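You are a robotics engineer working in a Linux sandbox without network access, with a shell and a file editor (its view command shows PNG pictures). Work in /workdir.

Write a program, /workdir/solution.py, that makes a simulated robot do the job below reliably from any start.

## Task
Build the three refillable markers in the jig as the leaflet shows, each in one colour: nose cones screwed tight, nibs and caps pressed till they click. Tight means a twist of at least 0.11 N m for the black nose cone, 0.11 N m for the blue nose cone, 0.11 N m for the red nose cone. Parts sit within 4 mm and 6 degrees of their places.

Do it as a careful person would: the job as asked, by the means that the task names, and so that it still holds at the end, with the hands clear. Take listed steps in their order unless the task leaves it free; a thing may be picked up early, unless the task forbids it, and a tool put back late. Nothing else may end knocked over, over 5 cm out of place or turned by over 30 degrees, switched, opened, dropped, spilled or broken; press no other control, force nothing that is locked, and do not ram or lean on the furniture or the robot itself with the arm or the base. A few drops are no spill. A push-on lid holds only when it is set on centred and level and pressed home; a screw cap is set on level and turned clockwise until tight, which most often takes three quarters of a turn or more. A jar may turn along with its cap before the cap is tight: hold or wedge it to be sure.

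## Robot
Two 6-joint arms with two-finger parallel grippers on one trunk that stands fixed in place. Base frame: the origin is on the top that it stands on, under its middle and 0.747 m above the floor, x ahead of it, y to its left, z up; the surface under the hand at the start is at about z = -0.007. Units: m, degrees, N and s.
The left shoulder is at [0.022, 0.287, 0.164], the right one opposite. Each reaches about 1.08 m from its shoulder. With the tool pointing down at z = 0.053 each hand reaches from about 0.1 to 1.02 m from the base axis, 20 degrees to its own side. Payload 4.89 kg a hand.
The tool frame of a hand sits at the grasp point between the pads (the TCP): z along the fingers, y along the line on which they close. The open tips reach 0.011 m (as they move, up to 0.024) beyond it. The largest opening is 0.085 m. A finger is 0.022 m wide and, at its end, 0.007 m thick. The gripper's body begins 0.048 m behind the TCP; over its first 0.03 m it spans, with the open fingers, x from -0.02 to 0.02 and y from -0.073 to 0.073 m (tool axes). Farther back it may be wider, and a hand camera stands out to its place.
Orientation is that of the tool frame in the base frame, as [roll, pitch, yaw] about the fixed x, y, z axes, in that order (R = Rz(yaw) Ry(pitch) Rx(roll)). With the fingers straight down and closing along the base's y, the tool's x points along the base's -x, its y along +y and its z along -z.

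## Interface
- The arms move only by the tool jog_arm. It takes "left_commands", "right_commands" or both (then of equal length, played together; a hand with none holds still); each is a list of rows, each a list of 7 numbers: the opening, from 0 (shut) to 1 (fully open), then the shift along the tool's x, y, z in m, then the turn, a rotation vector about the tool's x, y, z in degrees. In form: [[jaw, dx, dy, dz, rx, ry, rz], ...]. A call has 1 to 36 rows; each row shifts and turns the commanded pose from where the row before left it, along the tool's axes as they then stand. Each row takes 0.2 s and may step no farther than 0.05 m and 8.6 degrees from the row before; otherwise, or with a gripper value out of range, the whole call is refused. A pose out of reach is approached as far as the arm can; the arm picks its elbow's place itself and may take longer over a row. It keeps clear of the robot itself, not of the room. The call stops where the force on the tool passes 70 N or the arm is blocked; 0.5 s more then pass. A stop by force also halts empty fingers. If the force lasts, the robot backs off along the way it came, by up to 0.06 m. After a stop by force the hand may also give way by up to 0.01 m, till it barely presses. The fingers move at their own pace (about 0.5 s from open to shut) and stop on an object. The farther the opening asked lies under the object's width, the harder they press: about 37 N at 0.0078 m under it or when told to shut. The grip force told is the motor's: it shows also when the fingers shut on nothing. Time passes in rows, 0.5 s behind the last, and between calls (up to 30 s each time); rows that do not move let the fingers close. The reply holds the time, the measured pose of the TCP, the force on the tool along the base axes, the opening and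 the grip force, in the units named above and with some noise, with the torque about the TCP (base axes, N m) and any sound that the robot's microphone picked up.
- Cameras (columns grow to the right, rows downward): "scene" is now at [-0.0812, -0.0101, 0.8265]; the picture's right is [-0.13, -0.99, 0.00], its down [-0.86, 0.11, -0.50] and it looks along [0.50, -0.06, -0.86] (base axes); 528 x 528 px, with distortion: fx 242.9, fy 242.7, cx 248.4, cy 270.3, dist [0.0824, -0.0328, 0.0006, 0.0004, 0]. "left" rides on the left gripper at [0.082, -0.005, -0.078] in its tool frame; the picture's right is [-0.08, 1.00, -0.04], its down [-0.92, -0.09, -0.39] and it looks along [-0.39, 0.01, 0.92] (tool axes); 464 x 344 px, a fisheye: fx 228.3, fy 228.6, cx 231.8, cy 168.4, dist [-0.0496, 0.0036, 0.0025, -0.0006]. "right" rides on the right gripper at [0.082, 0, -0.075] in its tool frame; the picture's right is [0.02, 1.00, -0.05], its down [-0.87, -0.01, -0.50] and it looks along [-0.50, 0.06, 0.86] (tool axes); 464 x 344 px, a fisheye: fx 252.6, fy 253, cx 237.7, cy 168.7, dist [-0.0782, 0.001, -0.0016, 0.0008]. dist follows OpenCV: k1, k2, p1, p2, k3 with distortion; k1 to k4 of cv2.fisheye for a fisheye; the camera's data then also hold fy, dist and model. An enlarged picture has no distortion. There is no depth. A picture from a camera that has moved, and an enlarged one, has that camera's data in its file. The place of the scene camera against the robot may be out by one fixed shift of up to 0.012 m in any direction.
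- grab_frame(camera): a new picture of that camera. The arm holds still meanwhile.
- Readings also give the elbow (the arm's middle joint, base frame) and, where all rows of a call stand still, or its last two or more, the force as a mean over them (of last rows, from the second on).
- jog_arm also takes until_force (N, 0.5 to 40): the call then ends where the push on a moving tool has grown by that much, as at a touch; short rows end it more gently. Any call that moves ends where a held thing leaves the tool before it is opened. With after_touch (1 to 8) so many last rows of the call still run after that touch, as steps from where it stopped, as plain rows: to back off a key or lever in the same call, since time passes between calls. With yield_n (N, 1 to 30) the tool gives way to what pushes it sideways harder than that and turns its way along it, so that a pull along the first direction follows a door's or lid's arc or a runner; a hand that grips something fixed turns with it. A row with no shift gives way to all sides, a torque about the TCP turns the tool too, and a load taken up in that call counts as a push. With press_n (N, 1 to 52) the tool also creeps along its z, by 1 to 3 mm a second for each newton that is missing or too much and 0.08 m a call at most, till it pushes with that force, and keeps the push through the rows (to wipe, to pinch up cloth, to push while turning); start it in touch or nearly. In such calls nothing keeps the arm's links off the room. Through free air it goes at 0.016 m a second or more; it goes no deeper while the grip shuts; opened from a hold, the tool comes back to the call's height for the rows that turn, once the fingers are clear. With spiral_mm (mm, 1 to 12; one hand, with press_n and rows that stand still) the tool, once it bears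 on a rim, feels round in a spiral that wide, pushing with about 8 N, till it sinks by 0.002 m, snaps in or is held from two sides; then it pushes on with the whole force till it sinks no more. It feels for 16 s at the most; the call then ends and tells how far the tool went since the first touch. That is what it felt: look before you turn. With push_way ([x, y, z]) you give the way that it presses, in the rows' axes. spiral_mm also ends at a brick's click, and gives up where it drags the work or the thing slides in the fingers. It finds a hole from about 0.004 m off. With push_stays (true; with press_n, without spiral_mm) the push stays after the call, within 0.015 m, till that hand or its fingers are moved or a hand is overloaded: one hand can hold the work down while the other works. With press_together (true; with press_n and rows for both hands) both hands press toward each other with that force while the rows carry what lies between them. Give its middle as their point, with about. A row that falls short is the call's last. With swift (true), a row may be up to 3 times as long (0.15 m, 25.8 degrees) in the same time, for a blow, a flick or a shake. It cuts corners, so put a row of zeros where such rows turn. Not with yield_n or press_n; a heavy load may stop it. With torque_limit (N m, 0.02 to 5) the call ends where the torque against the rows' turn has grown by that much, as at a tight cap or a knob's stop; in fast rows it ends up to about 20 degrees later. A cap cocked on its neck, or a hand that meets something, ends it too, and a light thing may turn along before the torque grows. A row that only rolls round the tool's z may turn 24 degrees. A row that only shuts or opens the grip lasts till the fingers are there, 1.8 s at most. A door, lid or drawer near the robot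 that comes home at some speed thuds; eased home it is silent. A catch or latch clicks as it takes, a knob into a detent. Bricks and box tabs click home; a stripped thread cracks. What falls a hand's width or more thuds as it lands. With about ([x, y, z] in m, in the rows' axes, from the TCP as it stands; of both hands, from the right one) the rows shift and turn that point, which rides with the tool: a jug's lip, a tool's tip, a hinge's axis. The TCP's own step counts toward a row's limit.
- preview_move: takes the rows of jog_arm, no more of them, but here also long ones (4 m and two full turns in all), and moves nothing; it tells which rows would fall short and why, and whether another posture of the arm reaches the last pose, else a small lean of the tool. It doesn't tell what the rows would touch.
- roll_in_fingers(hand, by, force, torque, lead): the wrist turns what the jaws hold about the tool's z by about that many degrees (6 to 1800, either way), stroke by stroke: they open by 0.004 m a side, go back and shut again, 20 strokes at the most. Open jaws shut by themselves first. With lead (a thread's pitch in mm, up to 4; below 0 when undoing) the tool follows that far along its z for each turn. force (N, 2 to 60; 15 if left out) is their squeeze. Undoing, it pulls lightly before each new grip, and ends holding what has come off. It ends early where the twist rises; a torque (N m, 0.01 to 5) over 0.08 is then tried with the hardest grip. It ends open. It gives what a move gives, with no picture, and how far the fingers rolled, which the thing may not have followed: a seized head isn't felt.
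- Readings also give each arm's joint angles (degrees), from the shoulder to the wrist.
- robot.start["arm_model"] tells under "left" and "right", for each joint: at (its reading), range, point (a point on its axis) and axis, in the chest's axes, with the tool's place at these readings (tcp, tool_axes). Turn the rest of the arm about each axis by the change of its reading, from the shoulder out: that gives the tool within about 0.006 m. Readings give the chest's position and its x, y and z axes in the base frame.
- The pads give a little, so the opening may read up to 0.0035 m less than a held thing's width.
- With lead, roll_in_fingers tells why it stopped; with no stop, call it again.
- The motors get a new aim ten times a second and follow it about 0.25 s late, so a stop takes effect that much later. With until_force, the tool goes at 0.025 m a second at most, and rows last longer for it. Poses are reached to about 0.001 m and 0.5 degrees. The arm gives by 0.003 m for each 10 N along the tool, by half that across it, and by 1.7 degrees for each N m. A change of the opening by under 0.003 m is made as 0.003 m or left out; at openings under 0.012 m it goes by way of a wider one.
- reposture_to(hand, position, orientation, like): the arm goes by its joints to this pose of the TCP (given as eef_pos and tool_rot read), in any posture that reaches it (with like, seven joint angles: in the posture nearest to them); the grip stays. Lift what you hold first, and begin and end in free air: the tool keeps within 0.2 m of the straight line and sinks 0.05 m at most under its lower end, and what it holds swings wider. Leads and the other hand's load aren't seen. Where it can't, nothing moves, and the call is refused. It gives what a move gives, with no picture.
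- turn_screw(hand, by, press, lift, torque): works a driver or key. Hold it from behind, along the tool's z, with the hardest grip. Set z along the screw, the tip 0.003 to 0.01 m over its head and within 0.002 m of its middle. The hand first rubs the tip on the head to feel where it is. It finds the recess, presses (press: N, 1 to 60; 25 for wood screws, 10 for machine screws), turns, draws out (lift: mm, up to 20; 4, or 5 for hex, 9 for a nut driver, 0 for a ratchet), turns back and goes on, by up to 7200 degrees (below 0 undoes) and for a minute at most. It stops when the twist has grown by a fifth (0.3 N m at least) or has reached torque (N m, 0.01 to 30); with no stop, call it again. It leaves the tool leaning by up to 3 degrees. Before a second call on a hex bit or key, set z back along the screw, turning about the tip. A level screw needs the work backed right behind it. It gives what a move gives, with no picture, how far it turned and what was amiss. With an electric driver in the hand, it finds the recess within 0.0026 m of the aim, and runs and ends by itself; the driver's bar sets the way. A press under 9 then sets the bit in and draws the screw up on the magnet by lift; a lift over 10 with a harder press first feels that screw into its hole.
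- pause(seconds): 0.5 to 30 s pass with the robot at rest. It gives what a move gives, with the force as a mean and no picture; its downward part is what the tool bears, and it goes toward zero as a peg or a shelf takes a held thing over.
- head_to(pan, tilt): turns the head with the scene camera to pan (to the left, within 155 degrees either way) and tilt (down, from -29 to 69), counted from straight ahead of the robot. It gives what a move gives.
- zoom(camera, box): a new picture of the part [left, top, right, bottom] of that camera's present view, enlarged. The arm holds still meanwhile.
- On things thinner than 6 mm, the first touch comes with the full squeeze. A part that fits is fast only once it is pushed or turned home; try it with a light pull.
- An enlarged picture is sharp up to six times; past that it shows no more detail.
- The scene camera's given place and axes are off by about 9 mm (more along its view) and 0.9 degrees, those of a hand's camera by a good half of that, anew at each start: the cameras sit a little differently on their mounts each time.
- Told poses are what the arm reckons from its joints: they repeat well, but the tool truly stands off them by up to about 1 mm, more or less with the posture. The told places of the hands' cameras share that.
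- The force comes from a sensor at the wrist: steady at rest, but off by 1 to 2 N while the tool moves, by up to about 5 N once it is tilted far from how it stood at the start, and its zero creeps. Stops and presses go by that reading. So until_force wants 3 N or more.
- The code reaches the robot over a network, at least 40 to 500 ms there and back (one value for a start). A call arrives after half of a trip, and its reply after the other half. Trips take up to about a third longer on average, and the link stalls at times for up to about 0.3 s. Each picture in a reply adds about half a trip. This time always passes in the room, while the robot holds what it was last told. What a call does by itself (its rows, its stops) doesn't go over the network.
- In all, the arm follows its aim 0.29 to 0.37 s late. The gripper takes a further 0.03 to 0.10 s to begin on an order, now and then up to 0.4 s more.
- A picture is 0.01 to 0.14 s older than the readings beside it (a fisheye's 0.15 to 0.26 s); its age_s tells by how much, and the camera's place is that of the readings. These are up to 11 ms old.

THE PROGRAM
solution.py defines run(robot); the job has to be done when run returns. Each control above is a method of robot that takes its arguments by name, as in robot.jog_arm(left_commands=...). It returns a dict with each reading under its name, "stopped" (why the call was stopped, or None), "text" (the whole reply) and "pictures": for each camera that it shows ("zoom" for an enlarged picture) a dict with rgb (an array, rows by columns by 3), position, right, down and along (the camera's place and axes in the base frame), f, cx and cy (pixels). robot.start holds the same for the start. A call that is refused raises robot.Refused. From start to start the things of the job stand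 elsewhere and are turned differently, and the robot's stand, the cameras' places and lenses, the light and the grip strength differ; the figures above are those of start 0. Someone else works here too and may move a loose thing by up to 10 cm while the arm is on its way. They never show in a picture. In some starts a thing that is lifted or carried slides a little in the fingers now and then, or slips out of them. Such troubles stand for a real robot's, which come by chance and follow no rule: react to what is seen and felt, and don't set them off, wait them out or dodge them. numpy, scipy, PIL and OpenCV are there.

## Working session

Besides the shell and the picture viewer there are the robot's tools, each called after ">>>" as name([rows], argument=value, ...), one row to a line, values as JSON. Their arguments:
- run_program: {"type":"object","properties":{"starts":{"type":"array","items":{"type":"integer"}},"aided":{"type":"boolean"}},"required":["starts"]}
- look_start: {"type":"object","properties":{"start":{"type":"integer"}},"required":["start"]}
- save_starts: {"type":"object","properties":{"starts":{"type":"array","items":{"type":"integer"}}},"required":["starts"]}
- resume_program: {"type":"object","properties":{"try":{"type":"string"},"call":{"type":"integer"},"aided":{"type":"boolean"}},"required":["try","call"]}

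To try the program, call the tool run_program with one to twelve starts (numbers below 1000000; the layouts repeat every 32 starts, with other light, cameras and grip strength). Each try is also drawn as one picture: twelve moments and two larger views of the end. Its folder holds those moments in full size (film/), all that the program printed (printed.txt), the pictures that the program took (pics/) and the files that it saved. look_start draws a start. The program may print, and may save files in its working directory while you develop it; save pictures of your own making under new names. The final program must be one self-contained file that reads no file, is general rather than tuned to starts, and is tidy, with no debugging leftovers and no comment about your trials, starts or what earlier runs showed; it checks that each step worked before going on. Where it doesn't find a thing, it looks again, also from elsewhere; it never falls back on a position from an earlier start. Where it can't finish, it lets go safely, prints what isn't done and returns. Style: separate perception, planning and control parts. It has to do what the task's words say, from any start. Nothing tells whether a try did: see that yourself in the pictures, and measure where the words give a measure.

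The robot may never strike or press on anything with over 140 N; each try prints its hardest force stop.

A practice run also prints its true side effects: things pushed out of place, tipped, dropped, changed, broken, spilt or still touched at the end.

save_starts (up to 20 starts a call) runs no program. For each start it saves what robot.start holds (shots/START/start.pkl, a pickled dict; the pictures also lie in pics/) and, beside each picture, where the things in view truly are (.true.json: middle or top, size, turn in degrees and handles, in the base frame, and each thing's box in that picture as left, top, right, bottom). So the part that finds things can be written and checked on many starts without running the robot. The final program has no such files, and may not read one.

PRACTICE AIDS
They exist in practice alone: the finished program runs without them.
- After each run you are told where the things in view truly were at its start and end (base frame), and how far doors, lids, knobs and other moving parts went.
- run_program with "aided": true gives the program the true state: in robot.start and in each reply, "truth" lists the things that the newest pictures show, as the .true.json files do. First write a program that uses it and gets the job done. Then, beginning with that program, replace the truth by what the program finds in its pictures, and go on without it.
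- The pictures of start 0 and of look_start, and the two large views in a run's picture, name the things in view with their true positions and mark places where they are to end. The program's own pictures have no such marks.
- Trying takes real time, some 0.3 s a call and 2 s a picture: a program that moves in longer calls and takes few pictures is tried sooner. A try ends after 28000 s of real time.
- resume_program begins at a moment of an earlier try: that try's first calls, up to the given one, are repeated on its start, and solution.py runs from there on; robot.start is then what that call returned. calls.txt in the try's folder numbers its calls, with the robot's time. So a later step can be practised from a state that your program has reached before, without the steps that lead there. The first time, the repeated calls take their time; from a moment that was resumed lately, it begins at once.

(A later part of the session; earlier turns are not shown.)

View /workdir/runs/018_start0/film.png

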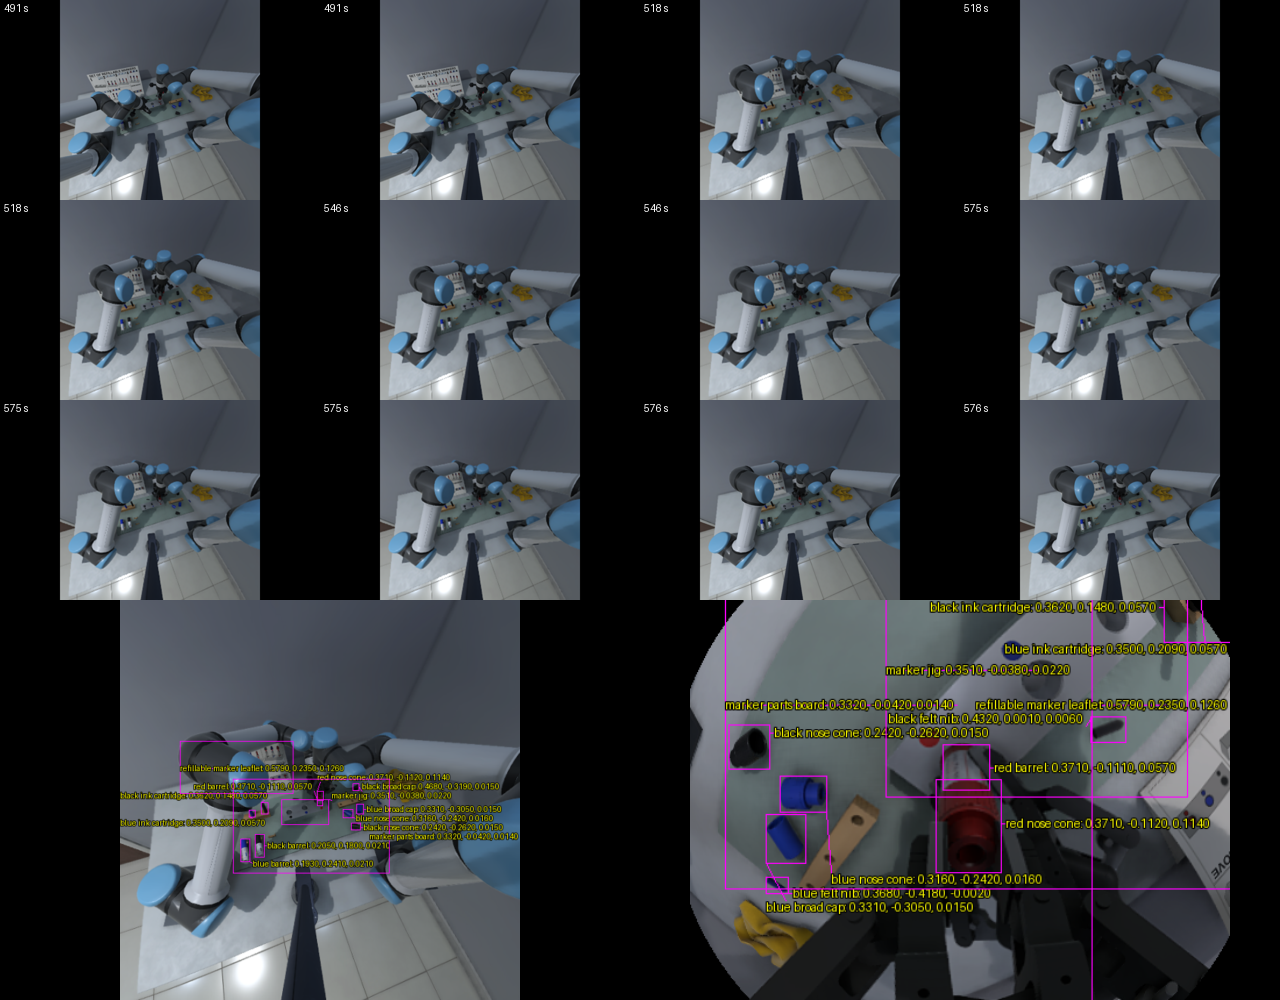

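```bash
cd /workdir && ls && ls dev src runs && cat src/a_geometry.py
```

```text
dev
last.sh
mont.py
pics
runs
shots
solution.py
src
start0
truth_tab.py
v
dev:
an8.py
an8b.py
base.py
cal0.py
e1.py
e10.py
e11.py
e12.py
e13.py
e14.py
e15.py
e2.py
e3.py
e4.py
e5.py
e6.py
e7.py
e8.py
e9.py
ortho.py
x0.py

runs:
003_start0
004_start0
005_start0
006_start0
007_start0
008_start0
009_start0
010_start0
011_start0
012_start0
013_start0
014_start0
015_start0
016_start0
017_start0
018_start0
019_start0
020_start0
021_start0
022_start0
023_start0
024_start0

src:
a_geometry.py
c_planning.py
"""Builds three refillable markers in their jig, in the order of the leaflet:
barrels, ink cartridges, nose cones (screwed tight), nibs and caps (pressed till they click).

Parts of this file: geometry and models, perception, planning, control, and the job itself.
Lengths are in metres and angles in degrees, in the robot's base frame unless said otherwise.
"""
import itertools
from dataclasses import dataclass, field, replace
from functools import lru_cache

import cv2
import numpy as np
from scipy import ndimage
from scipy.optimize import least_squares, linear_sum_assignment
from scipy.spatial.transform import Rotation

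HANDS = ("left", "right")
OTHER = {"left": "right", "right": "left"}
COLOURS = ("black", "blue", "red")
X, Y, UP = np.eye(3)
DOWN = np.diag([-1.0, 1.0, -1.0])  # the tool's axes with the fingers straight down


class Trouble(Exception):
    """A step did not work out; it may be tried again."""


# ======================================================================================
# Geometry and models
# ======================================================================================

def norm(v):
    return np.linalg.norm(v, axis=-1)


def unit(v):
    v = np.asarray(v, float)
    return v / np.maximum(norm(v), 1e-12)[..., None]


def turn(axis, degrees):
    """Rotation matrix (or a stack of them) about an axis."""
    x, y, z = unit(axis)
    k = np.array([[0, -z, y], [z, 0, -x], [-y, x, 0]])
    a = np.radians(degrees)[..., None, None]
    return np.eye(3) + np.sin(a) * k + (1 - np.cos(a)) * (k @ k)


def turn_by(vector):
    return Rotation.from_rotvec(vector).as_matrix()


def angle_between(a, b):
    return np.degrees(np.arccos(np.clip(np.sum(unit(a) * unit(b), -1), -1, 1)))


def turn_onto(a, b):
    """The smallest rotation that takes direction a to direction b."""
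    axis = np.cross(a, b)
    return turn(axis if norm(axis) > 1e-9 else axes_about(a)[:, 0], angle_between(a, b))


def axes_about(z):
    """Axes with the given z, whose x is level."""
    x = np.cross(UP, z)
    x = unit(x) if norm(x) > 1e-6 else X
    return np.column_stack([x, np.cross(z, x), z])


def direction(heading, elevation=0.0):
    h, e = np.radians(heading), np.radians(elevation)
    return np.array([np.cos(h) * np.cos(e), np.sin(h) * np.cos(e), np.sin(e)])


def heading_of(v):
    return np.degrees(np.arctan2(v[1], v[0]))


def wrap(degrees):
    return (degrees + 180.0) % 360.0 - 180.0


def pose(position, axes):
    t = np.eye(4)
    t[:3, :3], t[:3, 3] = axes, position
    return t


def shifted(t, shift):
    return pose(t[:3, 3] + shift, t[:3, :3])


def apply(t, points):
    return np.asarray(points) @ t[:3, :3].T + t[:3, 3]


def tool_axes(heading, tilt=0.0):
    """Fingers down, then tilted so that they point toward the heading; the camera trails."""
    return turn(UP, heading) @ turn(Y, -tilt) @ DOWN


@dataclass(eq=False)
class Solid:
    """A box, or a cylinder about its z; its surface is grown by `skin`."""
    name: str
    centre: np.ndarray
    axes: np.ndarray
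    half: np.ndarray
    round: bool = False
    skin: float = 0.0

    def distance(self, points):
        p = np.abs((points - self.centre) @ self.axes)
        if self.round:
            d = [np.hypot(p[..., 0], p[..., 1]) - self.half[0], p[..., 2] - self.half[2]]
        else:
            d = [p[..., i] - self.half[i] for i in range(3)]
        outside = np.sqrt(sum(np.maximum(c, 0) ** 2 for c in d))
        return outside + np.minimum(np.maximum.reduce(d), 0) - self.skin


def box(name, frame, low, high):
    low, high = np.asarray(low, float), np.asarray(high, float)
    return Solid(name, apply(frame, (low + high) / 2), frame[:3, :3], np.abs(high - low) / 2)


def cylinder(name, a, b, radius, skin=0.0):
    a, b = np.asarray(a, float), np.asarray(b, float)
    half = np.array([radius, radius, norm(b - a) / 2])
    return Solid(name, (a + b) / 2, axes_about(unit(b - a)), half, True, skin)


def capsule(name, a, b, radius):
    return cylinder(name, a, b, 0.0, radius)


def gap_to(solids, points, radii=0.0, enough=0.05):
    """Least distance, up to `enough`, of each set of balls (..., n, 3) from the solids."""
    flat = points.reshape(-1, points.shape[-2], 3)
    middle = (flat.min(1) + flat.max(1)) / 2
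    reach = (norm(flat - middle[:, None]) + radii).max(1)
    gap = np.full(len(flat), float(enough))
    for solid in solids:
        near = solid.distance(middle) - reach < gap
        if near.any():
            gap[near] = np.minimum(gap[near], (solid.distance(flat[near]) - radii).min(1))
    return gap.reshape(points.shape[:-2])


# Outlines of the parts at scale 1, as (height, radius) in millimetres from the foot up.
PROFILES = {
    "barrel": [(0, 12.1), (0.7, 12.7), (44, 12.7), (44.1, 13.1), (89, 13.1), (90, 11.3), (100, 11.3)],
    "cartridge": [(0, 7.4), (0.7, 8), (107.3, 8), (108, 7.4)],
    "cone": [(0, 14.1), (0.9, 14.9), (23, 14.9), (23.8, 14.4), (26.9, 14.3), (27, 10.4), (39.6, 10.4), (40, 10)],
    "nib": [(0, 4.1), (1, 5), (25.5, 5), (28.5, 4.6), (31.5, 3.6), (34, 1.3)],
    "cap": [(0, 13.7), (0.4, 14), (39.6, 14), (41, 12.6)],
}


@dataclass(frozen=True, eq=False)
class Part:
    """A turned part of a marker: `foot` is the middle of its lower end, `axis` points to its upper."""
    kind: str
    colour: str
    scale: float
    foot: np.ndarray
    axis: np.ndarray

    @property
    def name(self):
        return f"{self.colour} {self.kind}"

    @property
    def profile(self):
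        return np.array(PROFILES[self.kind]) * self.scale / 1000

    @property
    def length(self):
        return self.profile[-1, 0]

    @property
    def radius(self):
        return self.profile[:, 1].max()

    @property
    def centre(self):
        return self.at(self.length / 2)

    @property
    def top(self):
        return self.at(self.length)

    @property
    def lean(self):
        return angle_between(self.axis, UP)

    def at(self, height):
        return self.foot + np.multiply.outer(height, self.axis)

    def placed(self, centre, axis):
        return replace(self, foot=centre - axis * self.length / 2, axis=axis)

    def moved(self, t):
        return replace(self, foot=apply(t, self.foot), axis=t[:3, :3] @ self.axis)

    def solids(self):
        if self.kind != "cone":
            return [cylinder(self.name, self.foot, self.top, self.radius)]
        shoulder, neck = self.profile[5]
        return [cylinder(self.name, self.foot, self.at(shoulder), self.radius),
                cylinder(self.name, self.foot, self.top, neck)]

    def surface(self):
        """Points spread over the part's side."""
        ring = turn(self.axis, np.arange(0, 360, 30)) @ axes_about(self.axis)[:, 0] * self.radius
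        heights = np.linspace(0, self.length, int(self.length / 0.012) + 2)
        return (self.at(heights)[:, None] + ring).reshape(-1, 3)


FULL_OPENING = 0.085
PAD_HALF_WIDTH = 0.011
PAD_LENGTH = 0.0375


def tip_reach(opening):
    """How far the finger tips stand beyond the TCP; the fingers swing on parallel links."""
    return np.sqrt(0.0575 ** 2 - (opening / 2 - 0.0055) ** 2) - 0.0332


def between(a, b, step):
    a, b = np.asarray(a, float), np.asarray(b, float)
    return np.linspace(a, b, int(np.ceil(norm((b - a)[:3]) / step)) + 1)


def finger_joints(opening):
    """(y, z) of a finger's inner knuckle, outer knuckle and outer elbow in the tool frame."""
    h, tip = opening / 2, tip_reach(opening)
    return (h + 0.0075, tip - 0.046), (h + 0.026, tip - 0.053), (0.059 + 0.24 * h, -0.068 - 0.6 * h)


@lru_cache(maxsize=None)
def hand_balls(opening_mm):
    """The fingers, and the rest of the hand, as balls (x, y, z, radius) in the tool frame."""
    opening = opening_mm / 1000
    h, tip, w = opening / 2, tip_reach(opening), PAD_HALF_WIDTH
    inner, outer, elbow = finger_joints(opening)
    finger = [between((0, y, tip, 0), (w, y, tip, 0), 0.004) for y in (h, h + 0.0075)]
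    finger += [between((w, y, tip - 0.004, 0), (w, y, tip - PAD_LENGTH, 0), 0.005) for y in (h, h + 0.0075)]
    finger += [between((x * 0.008, h + 0.0135, tip - 0.006, 0), (x * 0.0135, h + 0.031, tip - 0.049, 0), 0.006)
               for x in (0, 1)]
    finger += [between((0.005, *joint, 0.0068), (x, *joint, 0.0068), 0.009)
               for joint, x in ((inner, 0.0135), (outer, 0.009))]
    links = [between((0.007, *outer, 0.009), (0.007, *elbow, 0.009), 0.01)[1:],
             between((0.012, *inner, 0.009), (0.012, 0.013, -0.08, 0.009), 0.012)[1:]]
    body = [(0, 0.012, -0.07, 0.023), (0, -0.012, -0.07, 0.023), (0, 0.023, -0.09, 0.024), (0, -0.023, -0.09, 0.024),
            (0, 0, -0.125, 0.043), (0, 0, -0.15, 0.042), (0, 0, -0.18, 0.042),
            (-0.04, 0, -0.1, 0.024), (-0.04, 0, -0.118, 0.024), (0.055, 0, -0.122, 0.014), (0.085, 0, -0.104, 0.03)]
    mirrors = [np.array([sx, sy, 1, 1]) for sx in (1, -1) for sy in (1, -1)]
    finger, links = (np.unique(np.vstack([np.vstack(p) * m for m in mirrors]) + 0.0, axis=0) for p in (finger, links))
    return finger, np.vstack([links, body])


def hand_solids(tool, opening):
    """The hand as boxes and cylinders: what it hides from a camera, and what the other arm avoids."""
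    h, tip, w = opening / 2, tip_reach(opening), PAD_HALF_WIDTH
    inner, outer, elbow = finger_joints(opening)
    solids = [box("hand", tool, (-0.02, -0.03, -0.105), (0.02, 0.03, -0.05)),
              box("hand", tool, (-0.02, -0.044, -0.105), (0.02, 0.044, -0.07)),
              box("hand", tool, (-0.054, -0.018, -0.13), (0, 0.018, -0.086)),
              cylinder("hand", *apply(tool, [(0, 0, -0.102), (0, 0, -0.2)]), 0.039),
              capsule("camera", *apply(tool, [(0.06, 0, -0.118), (0.086, 0, -0.104)]), 0.026)]
    for s in (1, -1):
        solids += [box("finger", tool, (-w, s * h, tip - 0.04), (w, s * (h + 0.0075), tip)),
                   box("finger", tool, (-0.009, s * h, tip - 0.045), (0.009, s * (h + 0.0135), tip - 0.006))]
        for a, b, wide in ((inner, outer, 0.0135), (outer, elbow, 0.0135), (inner, (0.013, -0.08), 0.0195),
                           (elbow, (0.03, -0.088), 0.008)):
            a, b = np.array([0, s * a[0], a[1]]), np.array([0, s * b[0], b[1]])
            along = unit(b - a)
            frame = tool @ pose(a, np.column_stack([X, np.cross(along, X), along]))
            solids.append(box("finger", frame, (-wide, -0.007, -0.007), (wide, 0.007, norm(b - a) + 0.007)))
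    return solids


POST = [cylinder("post", (0, 0, -0.02), (0, 0, 0.09), 0.056),
        box("post", np.eye(4), (-0.13, -0.028, 0.075), (0.075, 0.028, 0.12)),
        capsule("post", (-0.005, 0, 0.1), (-0.14, 0, 0.8), 0.03),
        capsule("post", (-0.15, 0, 0.85), (-0.11, 0, 0.85), 0.08)]


class ArmModel:
    """Kinematics of one arm. A posture is the TCP's place with the wrist's pitch, swing and roll."""
    SWING_RANGE = (-52.0, 72.0)  # from the hand lying beside the forearm to the wrist nearly straight

    def __init__(self, model, chest):
        point, axis = np.array(model["point"]), np.array(model["axis"])
        side = axis[1]
        in_plane = lambda v: norm(v - (v @ side) * side)
        self.base = point[0] + chest
        self.upper, self.fore = in_plane(point[3] - point[1]), in_plane(point[4] - point[3])
        self.shoulder_offset, self.fore_offset, self.offset = (point[[1, 3, 5]] - point[0]) @ side
        self.link = abs((point[6] - point[5]) @ axis[5])
        self.hand = abs((np.array(model["tcp"]) - point[5]) @ axis[6])
        self.range = np.array(model["range"])[[0, 1, 3, 4, 6]] + [6, -6]

    def posture(self, tools):
        """Postures (n, 6) for tool poses (n, 4, 4)."""
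        tools = np.reshape(tools, (-1, 4, 4))
        wrist = tools[:, :3, 3] - self.hand * tools[:, :3, 2] - self.base
        heading = np.arctan2(wrist[:, 1], wrist[:, 0]) - np.arcsin(np.minimum(self.offset / norm(wrist[:, :2]), 1))
        m = turn(UP, -np.degrees(heading)) @ tools[:, :3, :3] @ DOWN
        angles = [np.arctan2(m[:, 0, 2], m[:, 2, 2]), -np.arcsin(np.clip(m[:, 1, 2], -1, 1)),
                  np.arctan2(m[:, 1, 0], m[:, 1, 1])]
        return np.column_stack([tools[:, :3, 3], *np.degrees(angles)])

    def solve(self, postures):
        """For postures (n, 6): the tool poses, the links' ends, and the degrees left to the joints' limits."""
        postures = np.reshape(postures, (-1, 6))
        place, (pitch, swing, roll) = postures[:, :3] - self.base, postures[:, 3:].T
        pitched = turn(Y, pitch)
        swung = pitched @ turn(X, swing)
        hand = pitched[:, :, 0] * self.link - swung[:, :, 2] * self.hand + Y * self.offset
        ahead = np.sqrt(np.maximum(norm(place[:, :2]) ** 2 - hand[:, 1] ** 2, 0))
        heading = np.degrees(np.arctan2(place[:, 1], place[:, 0]) - np.arctan2(hand[:, 1], ahead))
        r, z = ahead - hand[:, 0], place[:, 2] - hand[:, 2]
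        bend = np.arccos(np.clip((r * r + z * z - self.upper ** 2 - self.fore ** 2) / (2 * self.upper * self.fore), -1, 1))
        lean = np.arctan2(r, z) - np.arctan2(self.fore * np.sin(bend), self.upper + self.fore * np.cos(bend))
        joints = np.column_stack([heading, np.degrees(lean), np.degrees(bend), np.degrees(lean + bend) - pitch, roll])
        slack = np.minimum(joints - self.range[:, 0], self.range[:, 1] - joints).min(1)
        outward = swing * np.sign(self.offset)
        slack = np.minimum.reduce([slack, outward - self.SWING_RANGE[0], self.SWING_RANGE[1] - outward,
                                   np.degrees(bend) - 20])
        slack[np.minimum(ahead, r + self.link * pitched[:, 0, 0]) < 0.06] = -90
        frame = turn(UP, heading)
        out, side = frame[:, :, 0], frame[:, :, 1]
        tools = np.tile(np.eye(4), (len(postures), 1, 1))
        tools[:, :3, :3], tools[:, :3, 3] = frame @ swung @ turn(UP, roll) @ DOWN, postures[:, :3]
        base = np.broadcast_to(self.base, out.shape)
        elbow = base + self.upper * (out * np.sin(lean)[:, None] + UP * np.cos(lean)[:, None])
        wrist = base + out * r[:, None] + UP * z[:, None]
        link, along = (frame @ pitched)[:, :, 0], tools[:, :3, 2]
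        second = wrist + side * self.offset
        third = second + link * self.link
        ends = [(base - UP * 0.16, base + UP * 0.02), (base, base + side * (self.shoulder_offset + 0.015)),
                (base + side * self.shoulder_offset, elbow + side * self.shoulder_offset),
                (elbow + side * (self.shoulder_offset + 0.015), elbow + side * 0.015),
                (elbow + side * self.fore_offset, wrist + side * self.fore_offset),
                (wrist - side * 0.015, second), (second - link * 0.02, third),
                (third - along * 0.02, third + along * 0.06)]
        return tools, np.array(ends).transpose(2, 0, 1, 3), slack

    RADII = (0.068, 0.068, 0.054, 0.065, 0.044, 0.046, 0.046, 0.046)

    def link_solids(self, ends):
        return [capsule("arm", a, b, radius) for (a, b), radius in zip(ends, self.RADII)]

    def link_balls(self, ends, links):
        """Balls that fill the given links: their middles (n, m, 3) and radii (m)."""
        counts = (4, 4, 12, 4, 12, 5, 4, 3)
        middles = [np.linspace(ends[:, i, 0], ends[:, i, 1], counts[i], axis=1) for i in links]
        return np.concatenate(middles, 1), np.concatenate([[self.RADII[i]] * counts[i] for i in links])

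    def self_gap(self, ends, points, radii, links):
        """Least distance of balls (n, m, 3) from the given links of the same postures."""
        gaps = []
        for i in links:
            a, d = ends[:, i, :1], ends[:, i, 1:] - ends[:, i, :1]
            share = np.clip(np.sum((points - a) * d, -1) / np.sum(d * d, -1), 0, 1)
            gaps.append((norm(points - a - share[..., None] * d) - radii).min(1) - self.RADII[i])
        return np.min(gaps, 0)
```

```bash
cd /workdir && cat src/c_planning.py && cat dev/x0.py
```

```text
# ======================================================================================
# Planning
# ======================================================================================

POSTURE_METRIC = np.array([1, 1, 1, 0.004, 0.004, 0.002])  # metres that the hand sweeps for each unit
TRAVEL_GAP = 0.015


@dataclass
class Space:
    """The room that one arm has, with its fingers at one opening, maybe holding a part (tool frame)."""
    arm: ArmModel
    solids: list
    opening: float
    held: Part = None

    def finger_gap(self, tools):
        return self._gap(tools, hand_balls(round(self.opening * 1000))[0])

    def held_gap(self, tools):
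        points = self.held.surface()
        return self._gap(tools, np.column_stack([points, np.zeros(len(points))]))

    def body_gap(self, postures):
        """The room to spare for the arm and the hand's body; below 0 also if a joint is at its limit."""
        tools, ends, slack = self.arm.solve(postures)
        gap = np.where(slack < 0, -1.0, 1.0)
        fine = slack >= 0
        if fine.any():
            tools, ends = tools[fine], ends[fine]
            body = hand_balls(round(self.opening * 1000))[1]
            hand = np.vstack([body[-11:], [(0, 0, 0, 0.03 + self.opening / 2), (0, 0, -0.06, 0.07)]])
            wrist, wrist_radii = self.arm.link_balls(ends, (5, 6, 7))
            gap[fine] = np.minimum.reduce([
                self._gap(tools, body) - 0.002,
                gap_to(self.solids, wrist, wrist_radii) - 0.008,
                gap_to(self.solids, *self.arm.link_balls(ends, (1,))) - 0.004,
                gap_to(self.solids, *self.arm.link_balls(ends, (2, 3, 4))) - 0.008,
                self.arm.self_gap(ends, self._placed(tools, hand), hand[:, 3], (0, 1, 2, 3, 4)) - 0.01,
                self.arm.self_gap(ends, wrist, wrist_radii, (0, 1, 2)) - 0.005])
        return gap

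    def gap(self, postures):
        gap = self.body_gap(postures)
        if (gap >= 0).any():
            tools = self.arm.solve(postures)[0]
            gap = np.minimum(gap, self.finger_gap(tools))
            if self.held is not None:
                gap = np.minimum(gap, self.held_gap(tools))
        return gap

    def gap_at(self, tools):
        return self.gap(self.arm.posture(tools))

    @staticmethod
    def _placed(tools, balls):
        return balls[:, :3] @ tools[:, :3, :3].transpose(0, 2, 1) + tools[:, None, :3, 3]

    def _gap(self, tools, balls):
        return gap_to(self.solids, self._placed(np.reshape(tools, (-1, 4, 4)), balls), balls[:, 3])


def posture_distance(a, b):
    return norm((a - b) * POSTURE_METRIC)


def find_route(space, start, goal):
    """Postures that lead from one tool pose to another without touching anything, or None."""
    start, goal = space.arm.posture([start, goal])
    end_gaps = space.gap([start, goal])
    if end_gaps[1] < -0.001:
        return None

    def free(a, b, wanted=TRAVEL_GAP):
        path = np.linspace(a, b, int(posture_distance(a, b) / 0.012) + 2)
        needed = np.full(len(path), wanted)
        for end, gap in zip((start, goal), end_gaps):
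            away = posture_distance(path, end)
            eased = min(gap, gap / 2) - 0.001 + 0.1 * away if gap > -0.5 else np.where(away < 0.08, -2, wanted)
            needed = np.minimum(needed, eased)
        return all((space.gap(path[i::4]) >= needed[i::4]).all() for i in (1, 3, 2, 0) if i < len(path))

    def raised(posture, height):
        return np.r_[posture[:2], max(posture[2], height), posture[3:]]

    for height in (0, 0.12, 0.17, 0.22, 0.28, 0.36):
        route = [start, raised(start, height), raised(goal, height), goal]
        if all(free(route[i], route[i + 1]) for i in (1, 0, 2)):
            return route
    for wanted in (TRAVEL_GAP, TRAVEL_GAP / 3):
        route = grow_trees(start, goal, lambda a, b: free(a, b, wanted))
        if route:
            return route
    return None


def grow_trees(start, goal, free):
    """Two random trees of postures grow toward each other; the route found is then cut short."""
    random = np.random.default_rng(1)
    low = np.minimum(start, goal) - [0.12, 0.15, 0.02, 30, 30, 40]
    high = np.maximum(start, goal) + [0.15, 0.15, 0.2, 30, 30, 40]
    trees = [[[start]], [[goal]]]
    for attempt in range(300):
        tree, other = trees[attempt % 2], trees[1 - attempt % 2]
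        aim = random.uniform(low, high)
        branch = min(tree, key=lambda b: posture_distance(b[-1], aim))
        share = min(1, random.uniform(0.03, 0.25) / posture_distance(branch[-1], aim))
        new = branch[-1] + share * (aim - branch[-1])
        if not free(branch[-1], new):
            continue
        tree.append(branch + [new])
        twig = min(other, key=lambda b: posture_distance(b[-1], new))
        if free(new, twig[-1]):
            route = (tree[-1] + twig[::-1])[::-1 if attempt % 2 else 1]
            short = [0]
            while short[-1] < len(route) - 1:
                at = short[-1]
                short.append(next(i for i in range(len(route) - 1, at, -1) if i == at + 1 or free(route[at], route[i])))
            return [route[i] for i in short]
    return None

# ---- experiment helpers (start 0 only)
import pickle,time
np.set_printoptions(precision=4,suppress=True,linewidth=220)
T0=time.time(); S=0.9525; BZ=0.0015
BF=pose([0.3501,-0.0395,BZ],turn(UP,10.9))
def bb(n,lo,hi): return box(n,BF,np.array(lo)*S/1000,np.array(hi)*S/1000)
FIX=POST+[bb('table',(-900,-900,-100),(900,900,-9)),bb('board',(-180,-380,-20),(140,380,0)),bb('jig',(-35,-115,0),(35,115,42)),bb('rack',(33,168,0),(67,342,34)),bb('carts',(40,180,0),(60,330,112)),bb('bar',(-34.5,-335,0),(-8,-175,16)),bb('wall',(385,-900,0),(600,900,1500)),
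  box('leaflet',BF@pose([0.155,0,-0.009],turn(Y,32)),(0,0.03,0),(0.2,0.47,0.32))]
HOLE={c:apply(BF,np.array([5,y,42])*S/1000) for c,y in zip(COLOURS,(80,0,-80))}
CAL=np.array([-0.0066,-0.0079,0.0033,-0.0117,0.0079,0.0115])
def proj(p,P):
    d=np.asarray(P,float)-p['position']; x,y,z=d@p['right'],d@p['down'],d@p['along']
    m=p.get('model'); k=p.get('dist')
    if m=='fisheye':
        r=np.hypot(x,y); th=np.arctan2(r,z); td=th*(1+k[0]*th**2+k[1]*th**4+k[2]*th**6+k[3]*th**8); a,b=x*td/np.maximum(r,1e-9),y*td/np.maximum(r,1e-9)
    else: a,b=x/z,y/z
    return np.stack([p['cx']+p['f']*a,p['cy']+p.get('fy',p['f'])*b],-1)
class Rb:
    def __init__(s,robot):
        s.r=robot; s.s0=pickle.load(open('/workdir/shots/0/start.pkl','rb')); s.last=robot.start if 'time_s' in robot.start else robot.pause(seconds=0.5)
        s.arm={h:ArmModel(s.s0['arm_model'][h],np.array(s.s0['chest position'])) for h in HANDS}
        s.w={h:min(0.085,s.last[h+'_gripper_width']) if s.last[h+'_finger_force']<5 else 0 for h in HANDS}; s.log=[]
    def T(s,h,l=None): l=l or s.last; return pose(l[h+'_eef_pos'],Rotation.from_euler('xyz',l[h+'_tool_rot'],degrees=True).as_matrix())
    def jog(s,h,rows,**k):
        for i in range(0,len(rows),36):
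            s.last=s.r.jog_arm(**{h+'_commands':rows[i:i+36]},**k)
            if s.last['stopped']: break
        return s.last
    def follow(s,h,Ts,**k):
        A=s.T(h); rows=[]
        for B in Ts:
            D=np.linalg.inv(A)@B; rows.append([s.w[h]/0.085,*map(float,D[:3,3]),*map(float,Rotation.from_matrix(D[:3,:3]).as_rotvec(degrees=True))]); A=B
        return s.jog(h,rows,**k)
    def space(s,h,extra=[]):
        o=OTHER[h]; T=s.T(o); oth=s.arm[o].link_solids(s.arm[o].solve(s.arm[o].posture(T))[1][0])+hand_solids(T,s.last[o+'_gripper_width'])
        for x in oth: x.skin+=0.015
        return Space(s.arm[h],FIX+oth+extra+getattr(s,'extra',[]),max(s.w[h],s.last[h+'_gripper_width']))
    def go(s,h,B,w=None):
        if w is not None: s.w[h]=w
        sp=s.space(h); t=time.time(); r=find_route(sp,s.T(h),B)
        if r is None: raise Exception(f'no route {sp.gap_at([s.T(h),B])} {sp.arm.posture(B)}')
        Ts=[]
        for a,b in zip(r,r[1:]):
            n=int(np.ceil(max(norm((b-a)[:3])/0.035,np.abs((b-a)[3:]).sum()/7+norm((b-a)[:2])/0.05)))
            if n: Ts+=list(s.arm[h].solve(np.linspace(a,b,n+1)[1:])[0])
        s.follow(h,Ts+[B]); e=B[:3,3]-s.T(h)[:3,3]
        if norm(e)>0.0003: s.follow(h,[B,B,B]) if norm(e)<0.01 else s.show(h,'FAR')
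    def by(s,h,d,step=0.01,still=0,**k):
        A=s.T(h); d=np.array(d,float); n=int(np.ceil(norm(d)/step)); return s.follow(h,[shifted(A,d*(i+1)/n) for i in range(n)]+[shifted(A,d)]*still,**k)
    def grip(s,h,w,n=2):
        s.w[h]=w; return s.jog(h,[[w/0.085,0,0,0,0,0,0]]*n)
    def still(s,h,n=2,**k): return s.jog(h,[[s.w[h]/0.085,0,0,0,0,0,0]]*n,**k)
    def press(s,h,N,n=10,**k): return s.still(h,n,press_n=N,push_way=[float(x) for x in -s.T(h)[2,:3]],**k)
    def show(s,h,tag=''):
        l=s.last; extra=[x for x in l['text'].split('\n') if not x.startswith(('left_','right_','time_s','chest','head')) and 'joints allow' not in x]
        print(tag,'real %.0f'%(time.time()-T0),'t',l['time_s'],l[h+'_eef_pos'],l[h+'_tool_rot'],'F',l[h+'_ft_force'],'M',l[h+'_ft_torque'],'w',l[h+'_gripper_width'],l[h+'_finger_force'],[x[:110] for x in extra])
    def zat(s,h,P,half,tag=''):
        p=dict(s.s0['pictures'][h])
        if h!='scene':
            D=s.T(h)@np.linalg.inv(s.T(h,s.s0)); p['position']=apply(D,p['position'])
            for k in('right','down','along'): p[k]=D[:3,:3]@p[k]
        u=proj(p,P); r=max(40,p['f']*half/norm(np.asarray(P)-p['position'])); H,W=p['rgb'].shape[:2]; r=min(r,H/2-1); u=np.clip(u,[r,r],[W-r,H-r])
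        z=s.r.zoom(camera=h,box=[int(x) for x in(u[0]-r,u[1]-r,u[0]+r,u[1]+r)])
        s.log.append(dict(tag=tag,cam=h,pic=z['pictures']['zoom'],L=s.T('left'),R=s.T('right'),truth=z.get('truth'))); pickle.dump(s.log,open('log.pkl','wb')); s.truth={t['name']:t for t in z.get('truth',[])}
    def tr(s,*names):
        for n in names: t=s.truth.get(n,{}); print('   TRUTH',n,t.get('centre'),t.get('tilt'),t.get('yaw'),t.get('foot_top_z'))
def grasp_pose(part,alpha,g,d,flip,w):
    a=part.axis; n=unit(UP-a*(a@UP)); z=-(a*np.cos(np.radians(alpha))+n*np.sin(np.radians(alpha))); y=np.cross(n,a)*(-1 if flip else 1)
    return pose(part.at(g)+z*(d-tip_reach(w)),np.column_stack([np.cross(y,z),y,z]))
def place_pose(held,foot,heading):
    R=turn_onto(held.axis,UP); z=R[:,2] if abs(R[2,2])<0.99 else -R[:,0]; R=turn(UP,heading-heading_of(z))@R
    return pose(foot-R@held.foot,R)
def view_pose(P,heading,tilt,d,off=25):
    R=tool_axes(heading,tilt); return pose(P-R@(np.array([-np.sin(np.radians(off)),0,np.cos(np.radians(off))])*d+[0.08,0,-0.077]),R)
def lying(kind,col,c,h): return Part(kind,col,S,UP,UP).placed(np.array(c),direction(h))
def options(sp,p,foot,g,d,w,wo,alphas=(45,52,60,70,80)):
    out=[]
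    for al in alphas:
        for flip in (False,True):
            G=grasp_pose(p,al,g,d,flip,w); sp.opening=wo; g0=sp.body_gap(sp.arm.posture(G))[0]; f0=sp.finger_gap(G)[0]
            if g0<0: continue
            held=p.moved(np.linalg.inv(G)); hs=np.arange(-180,180,10); sp.opening=w
            gp=sp.gap_at([place_pose(held,foot,x) for x in hs])
            out.append((al,flip,round(g0,4),round(f0,4),[int(x) for x in hs[gp>0.002]]))
    return out
def brief(b,h,tag,*names):
    l=b.last; t={x['name']:x for x in l.get('truth',[])}
    extra=[x[:150] for x in l['text'].split('\n') if not x.startswith(('left_','right_','time_s','chest','head')) and 'joints allow' not in x]
    print(tag,'t',l['time_s'],l[h+'_eef_pos'],'roll',l[h+'_joint angles'][6],'F',l.get(h+'_mean force',l[h+'_ft_force']),'M',l[h+'_ft_torque'],'w',l[h+'_gripper_width'],l[h+'_finger_force'],[(t[n].get('yaw'),t[n].get('tilt'),t[n].get('foot_top_z')) for n in names if n in t],extra)
```

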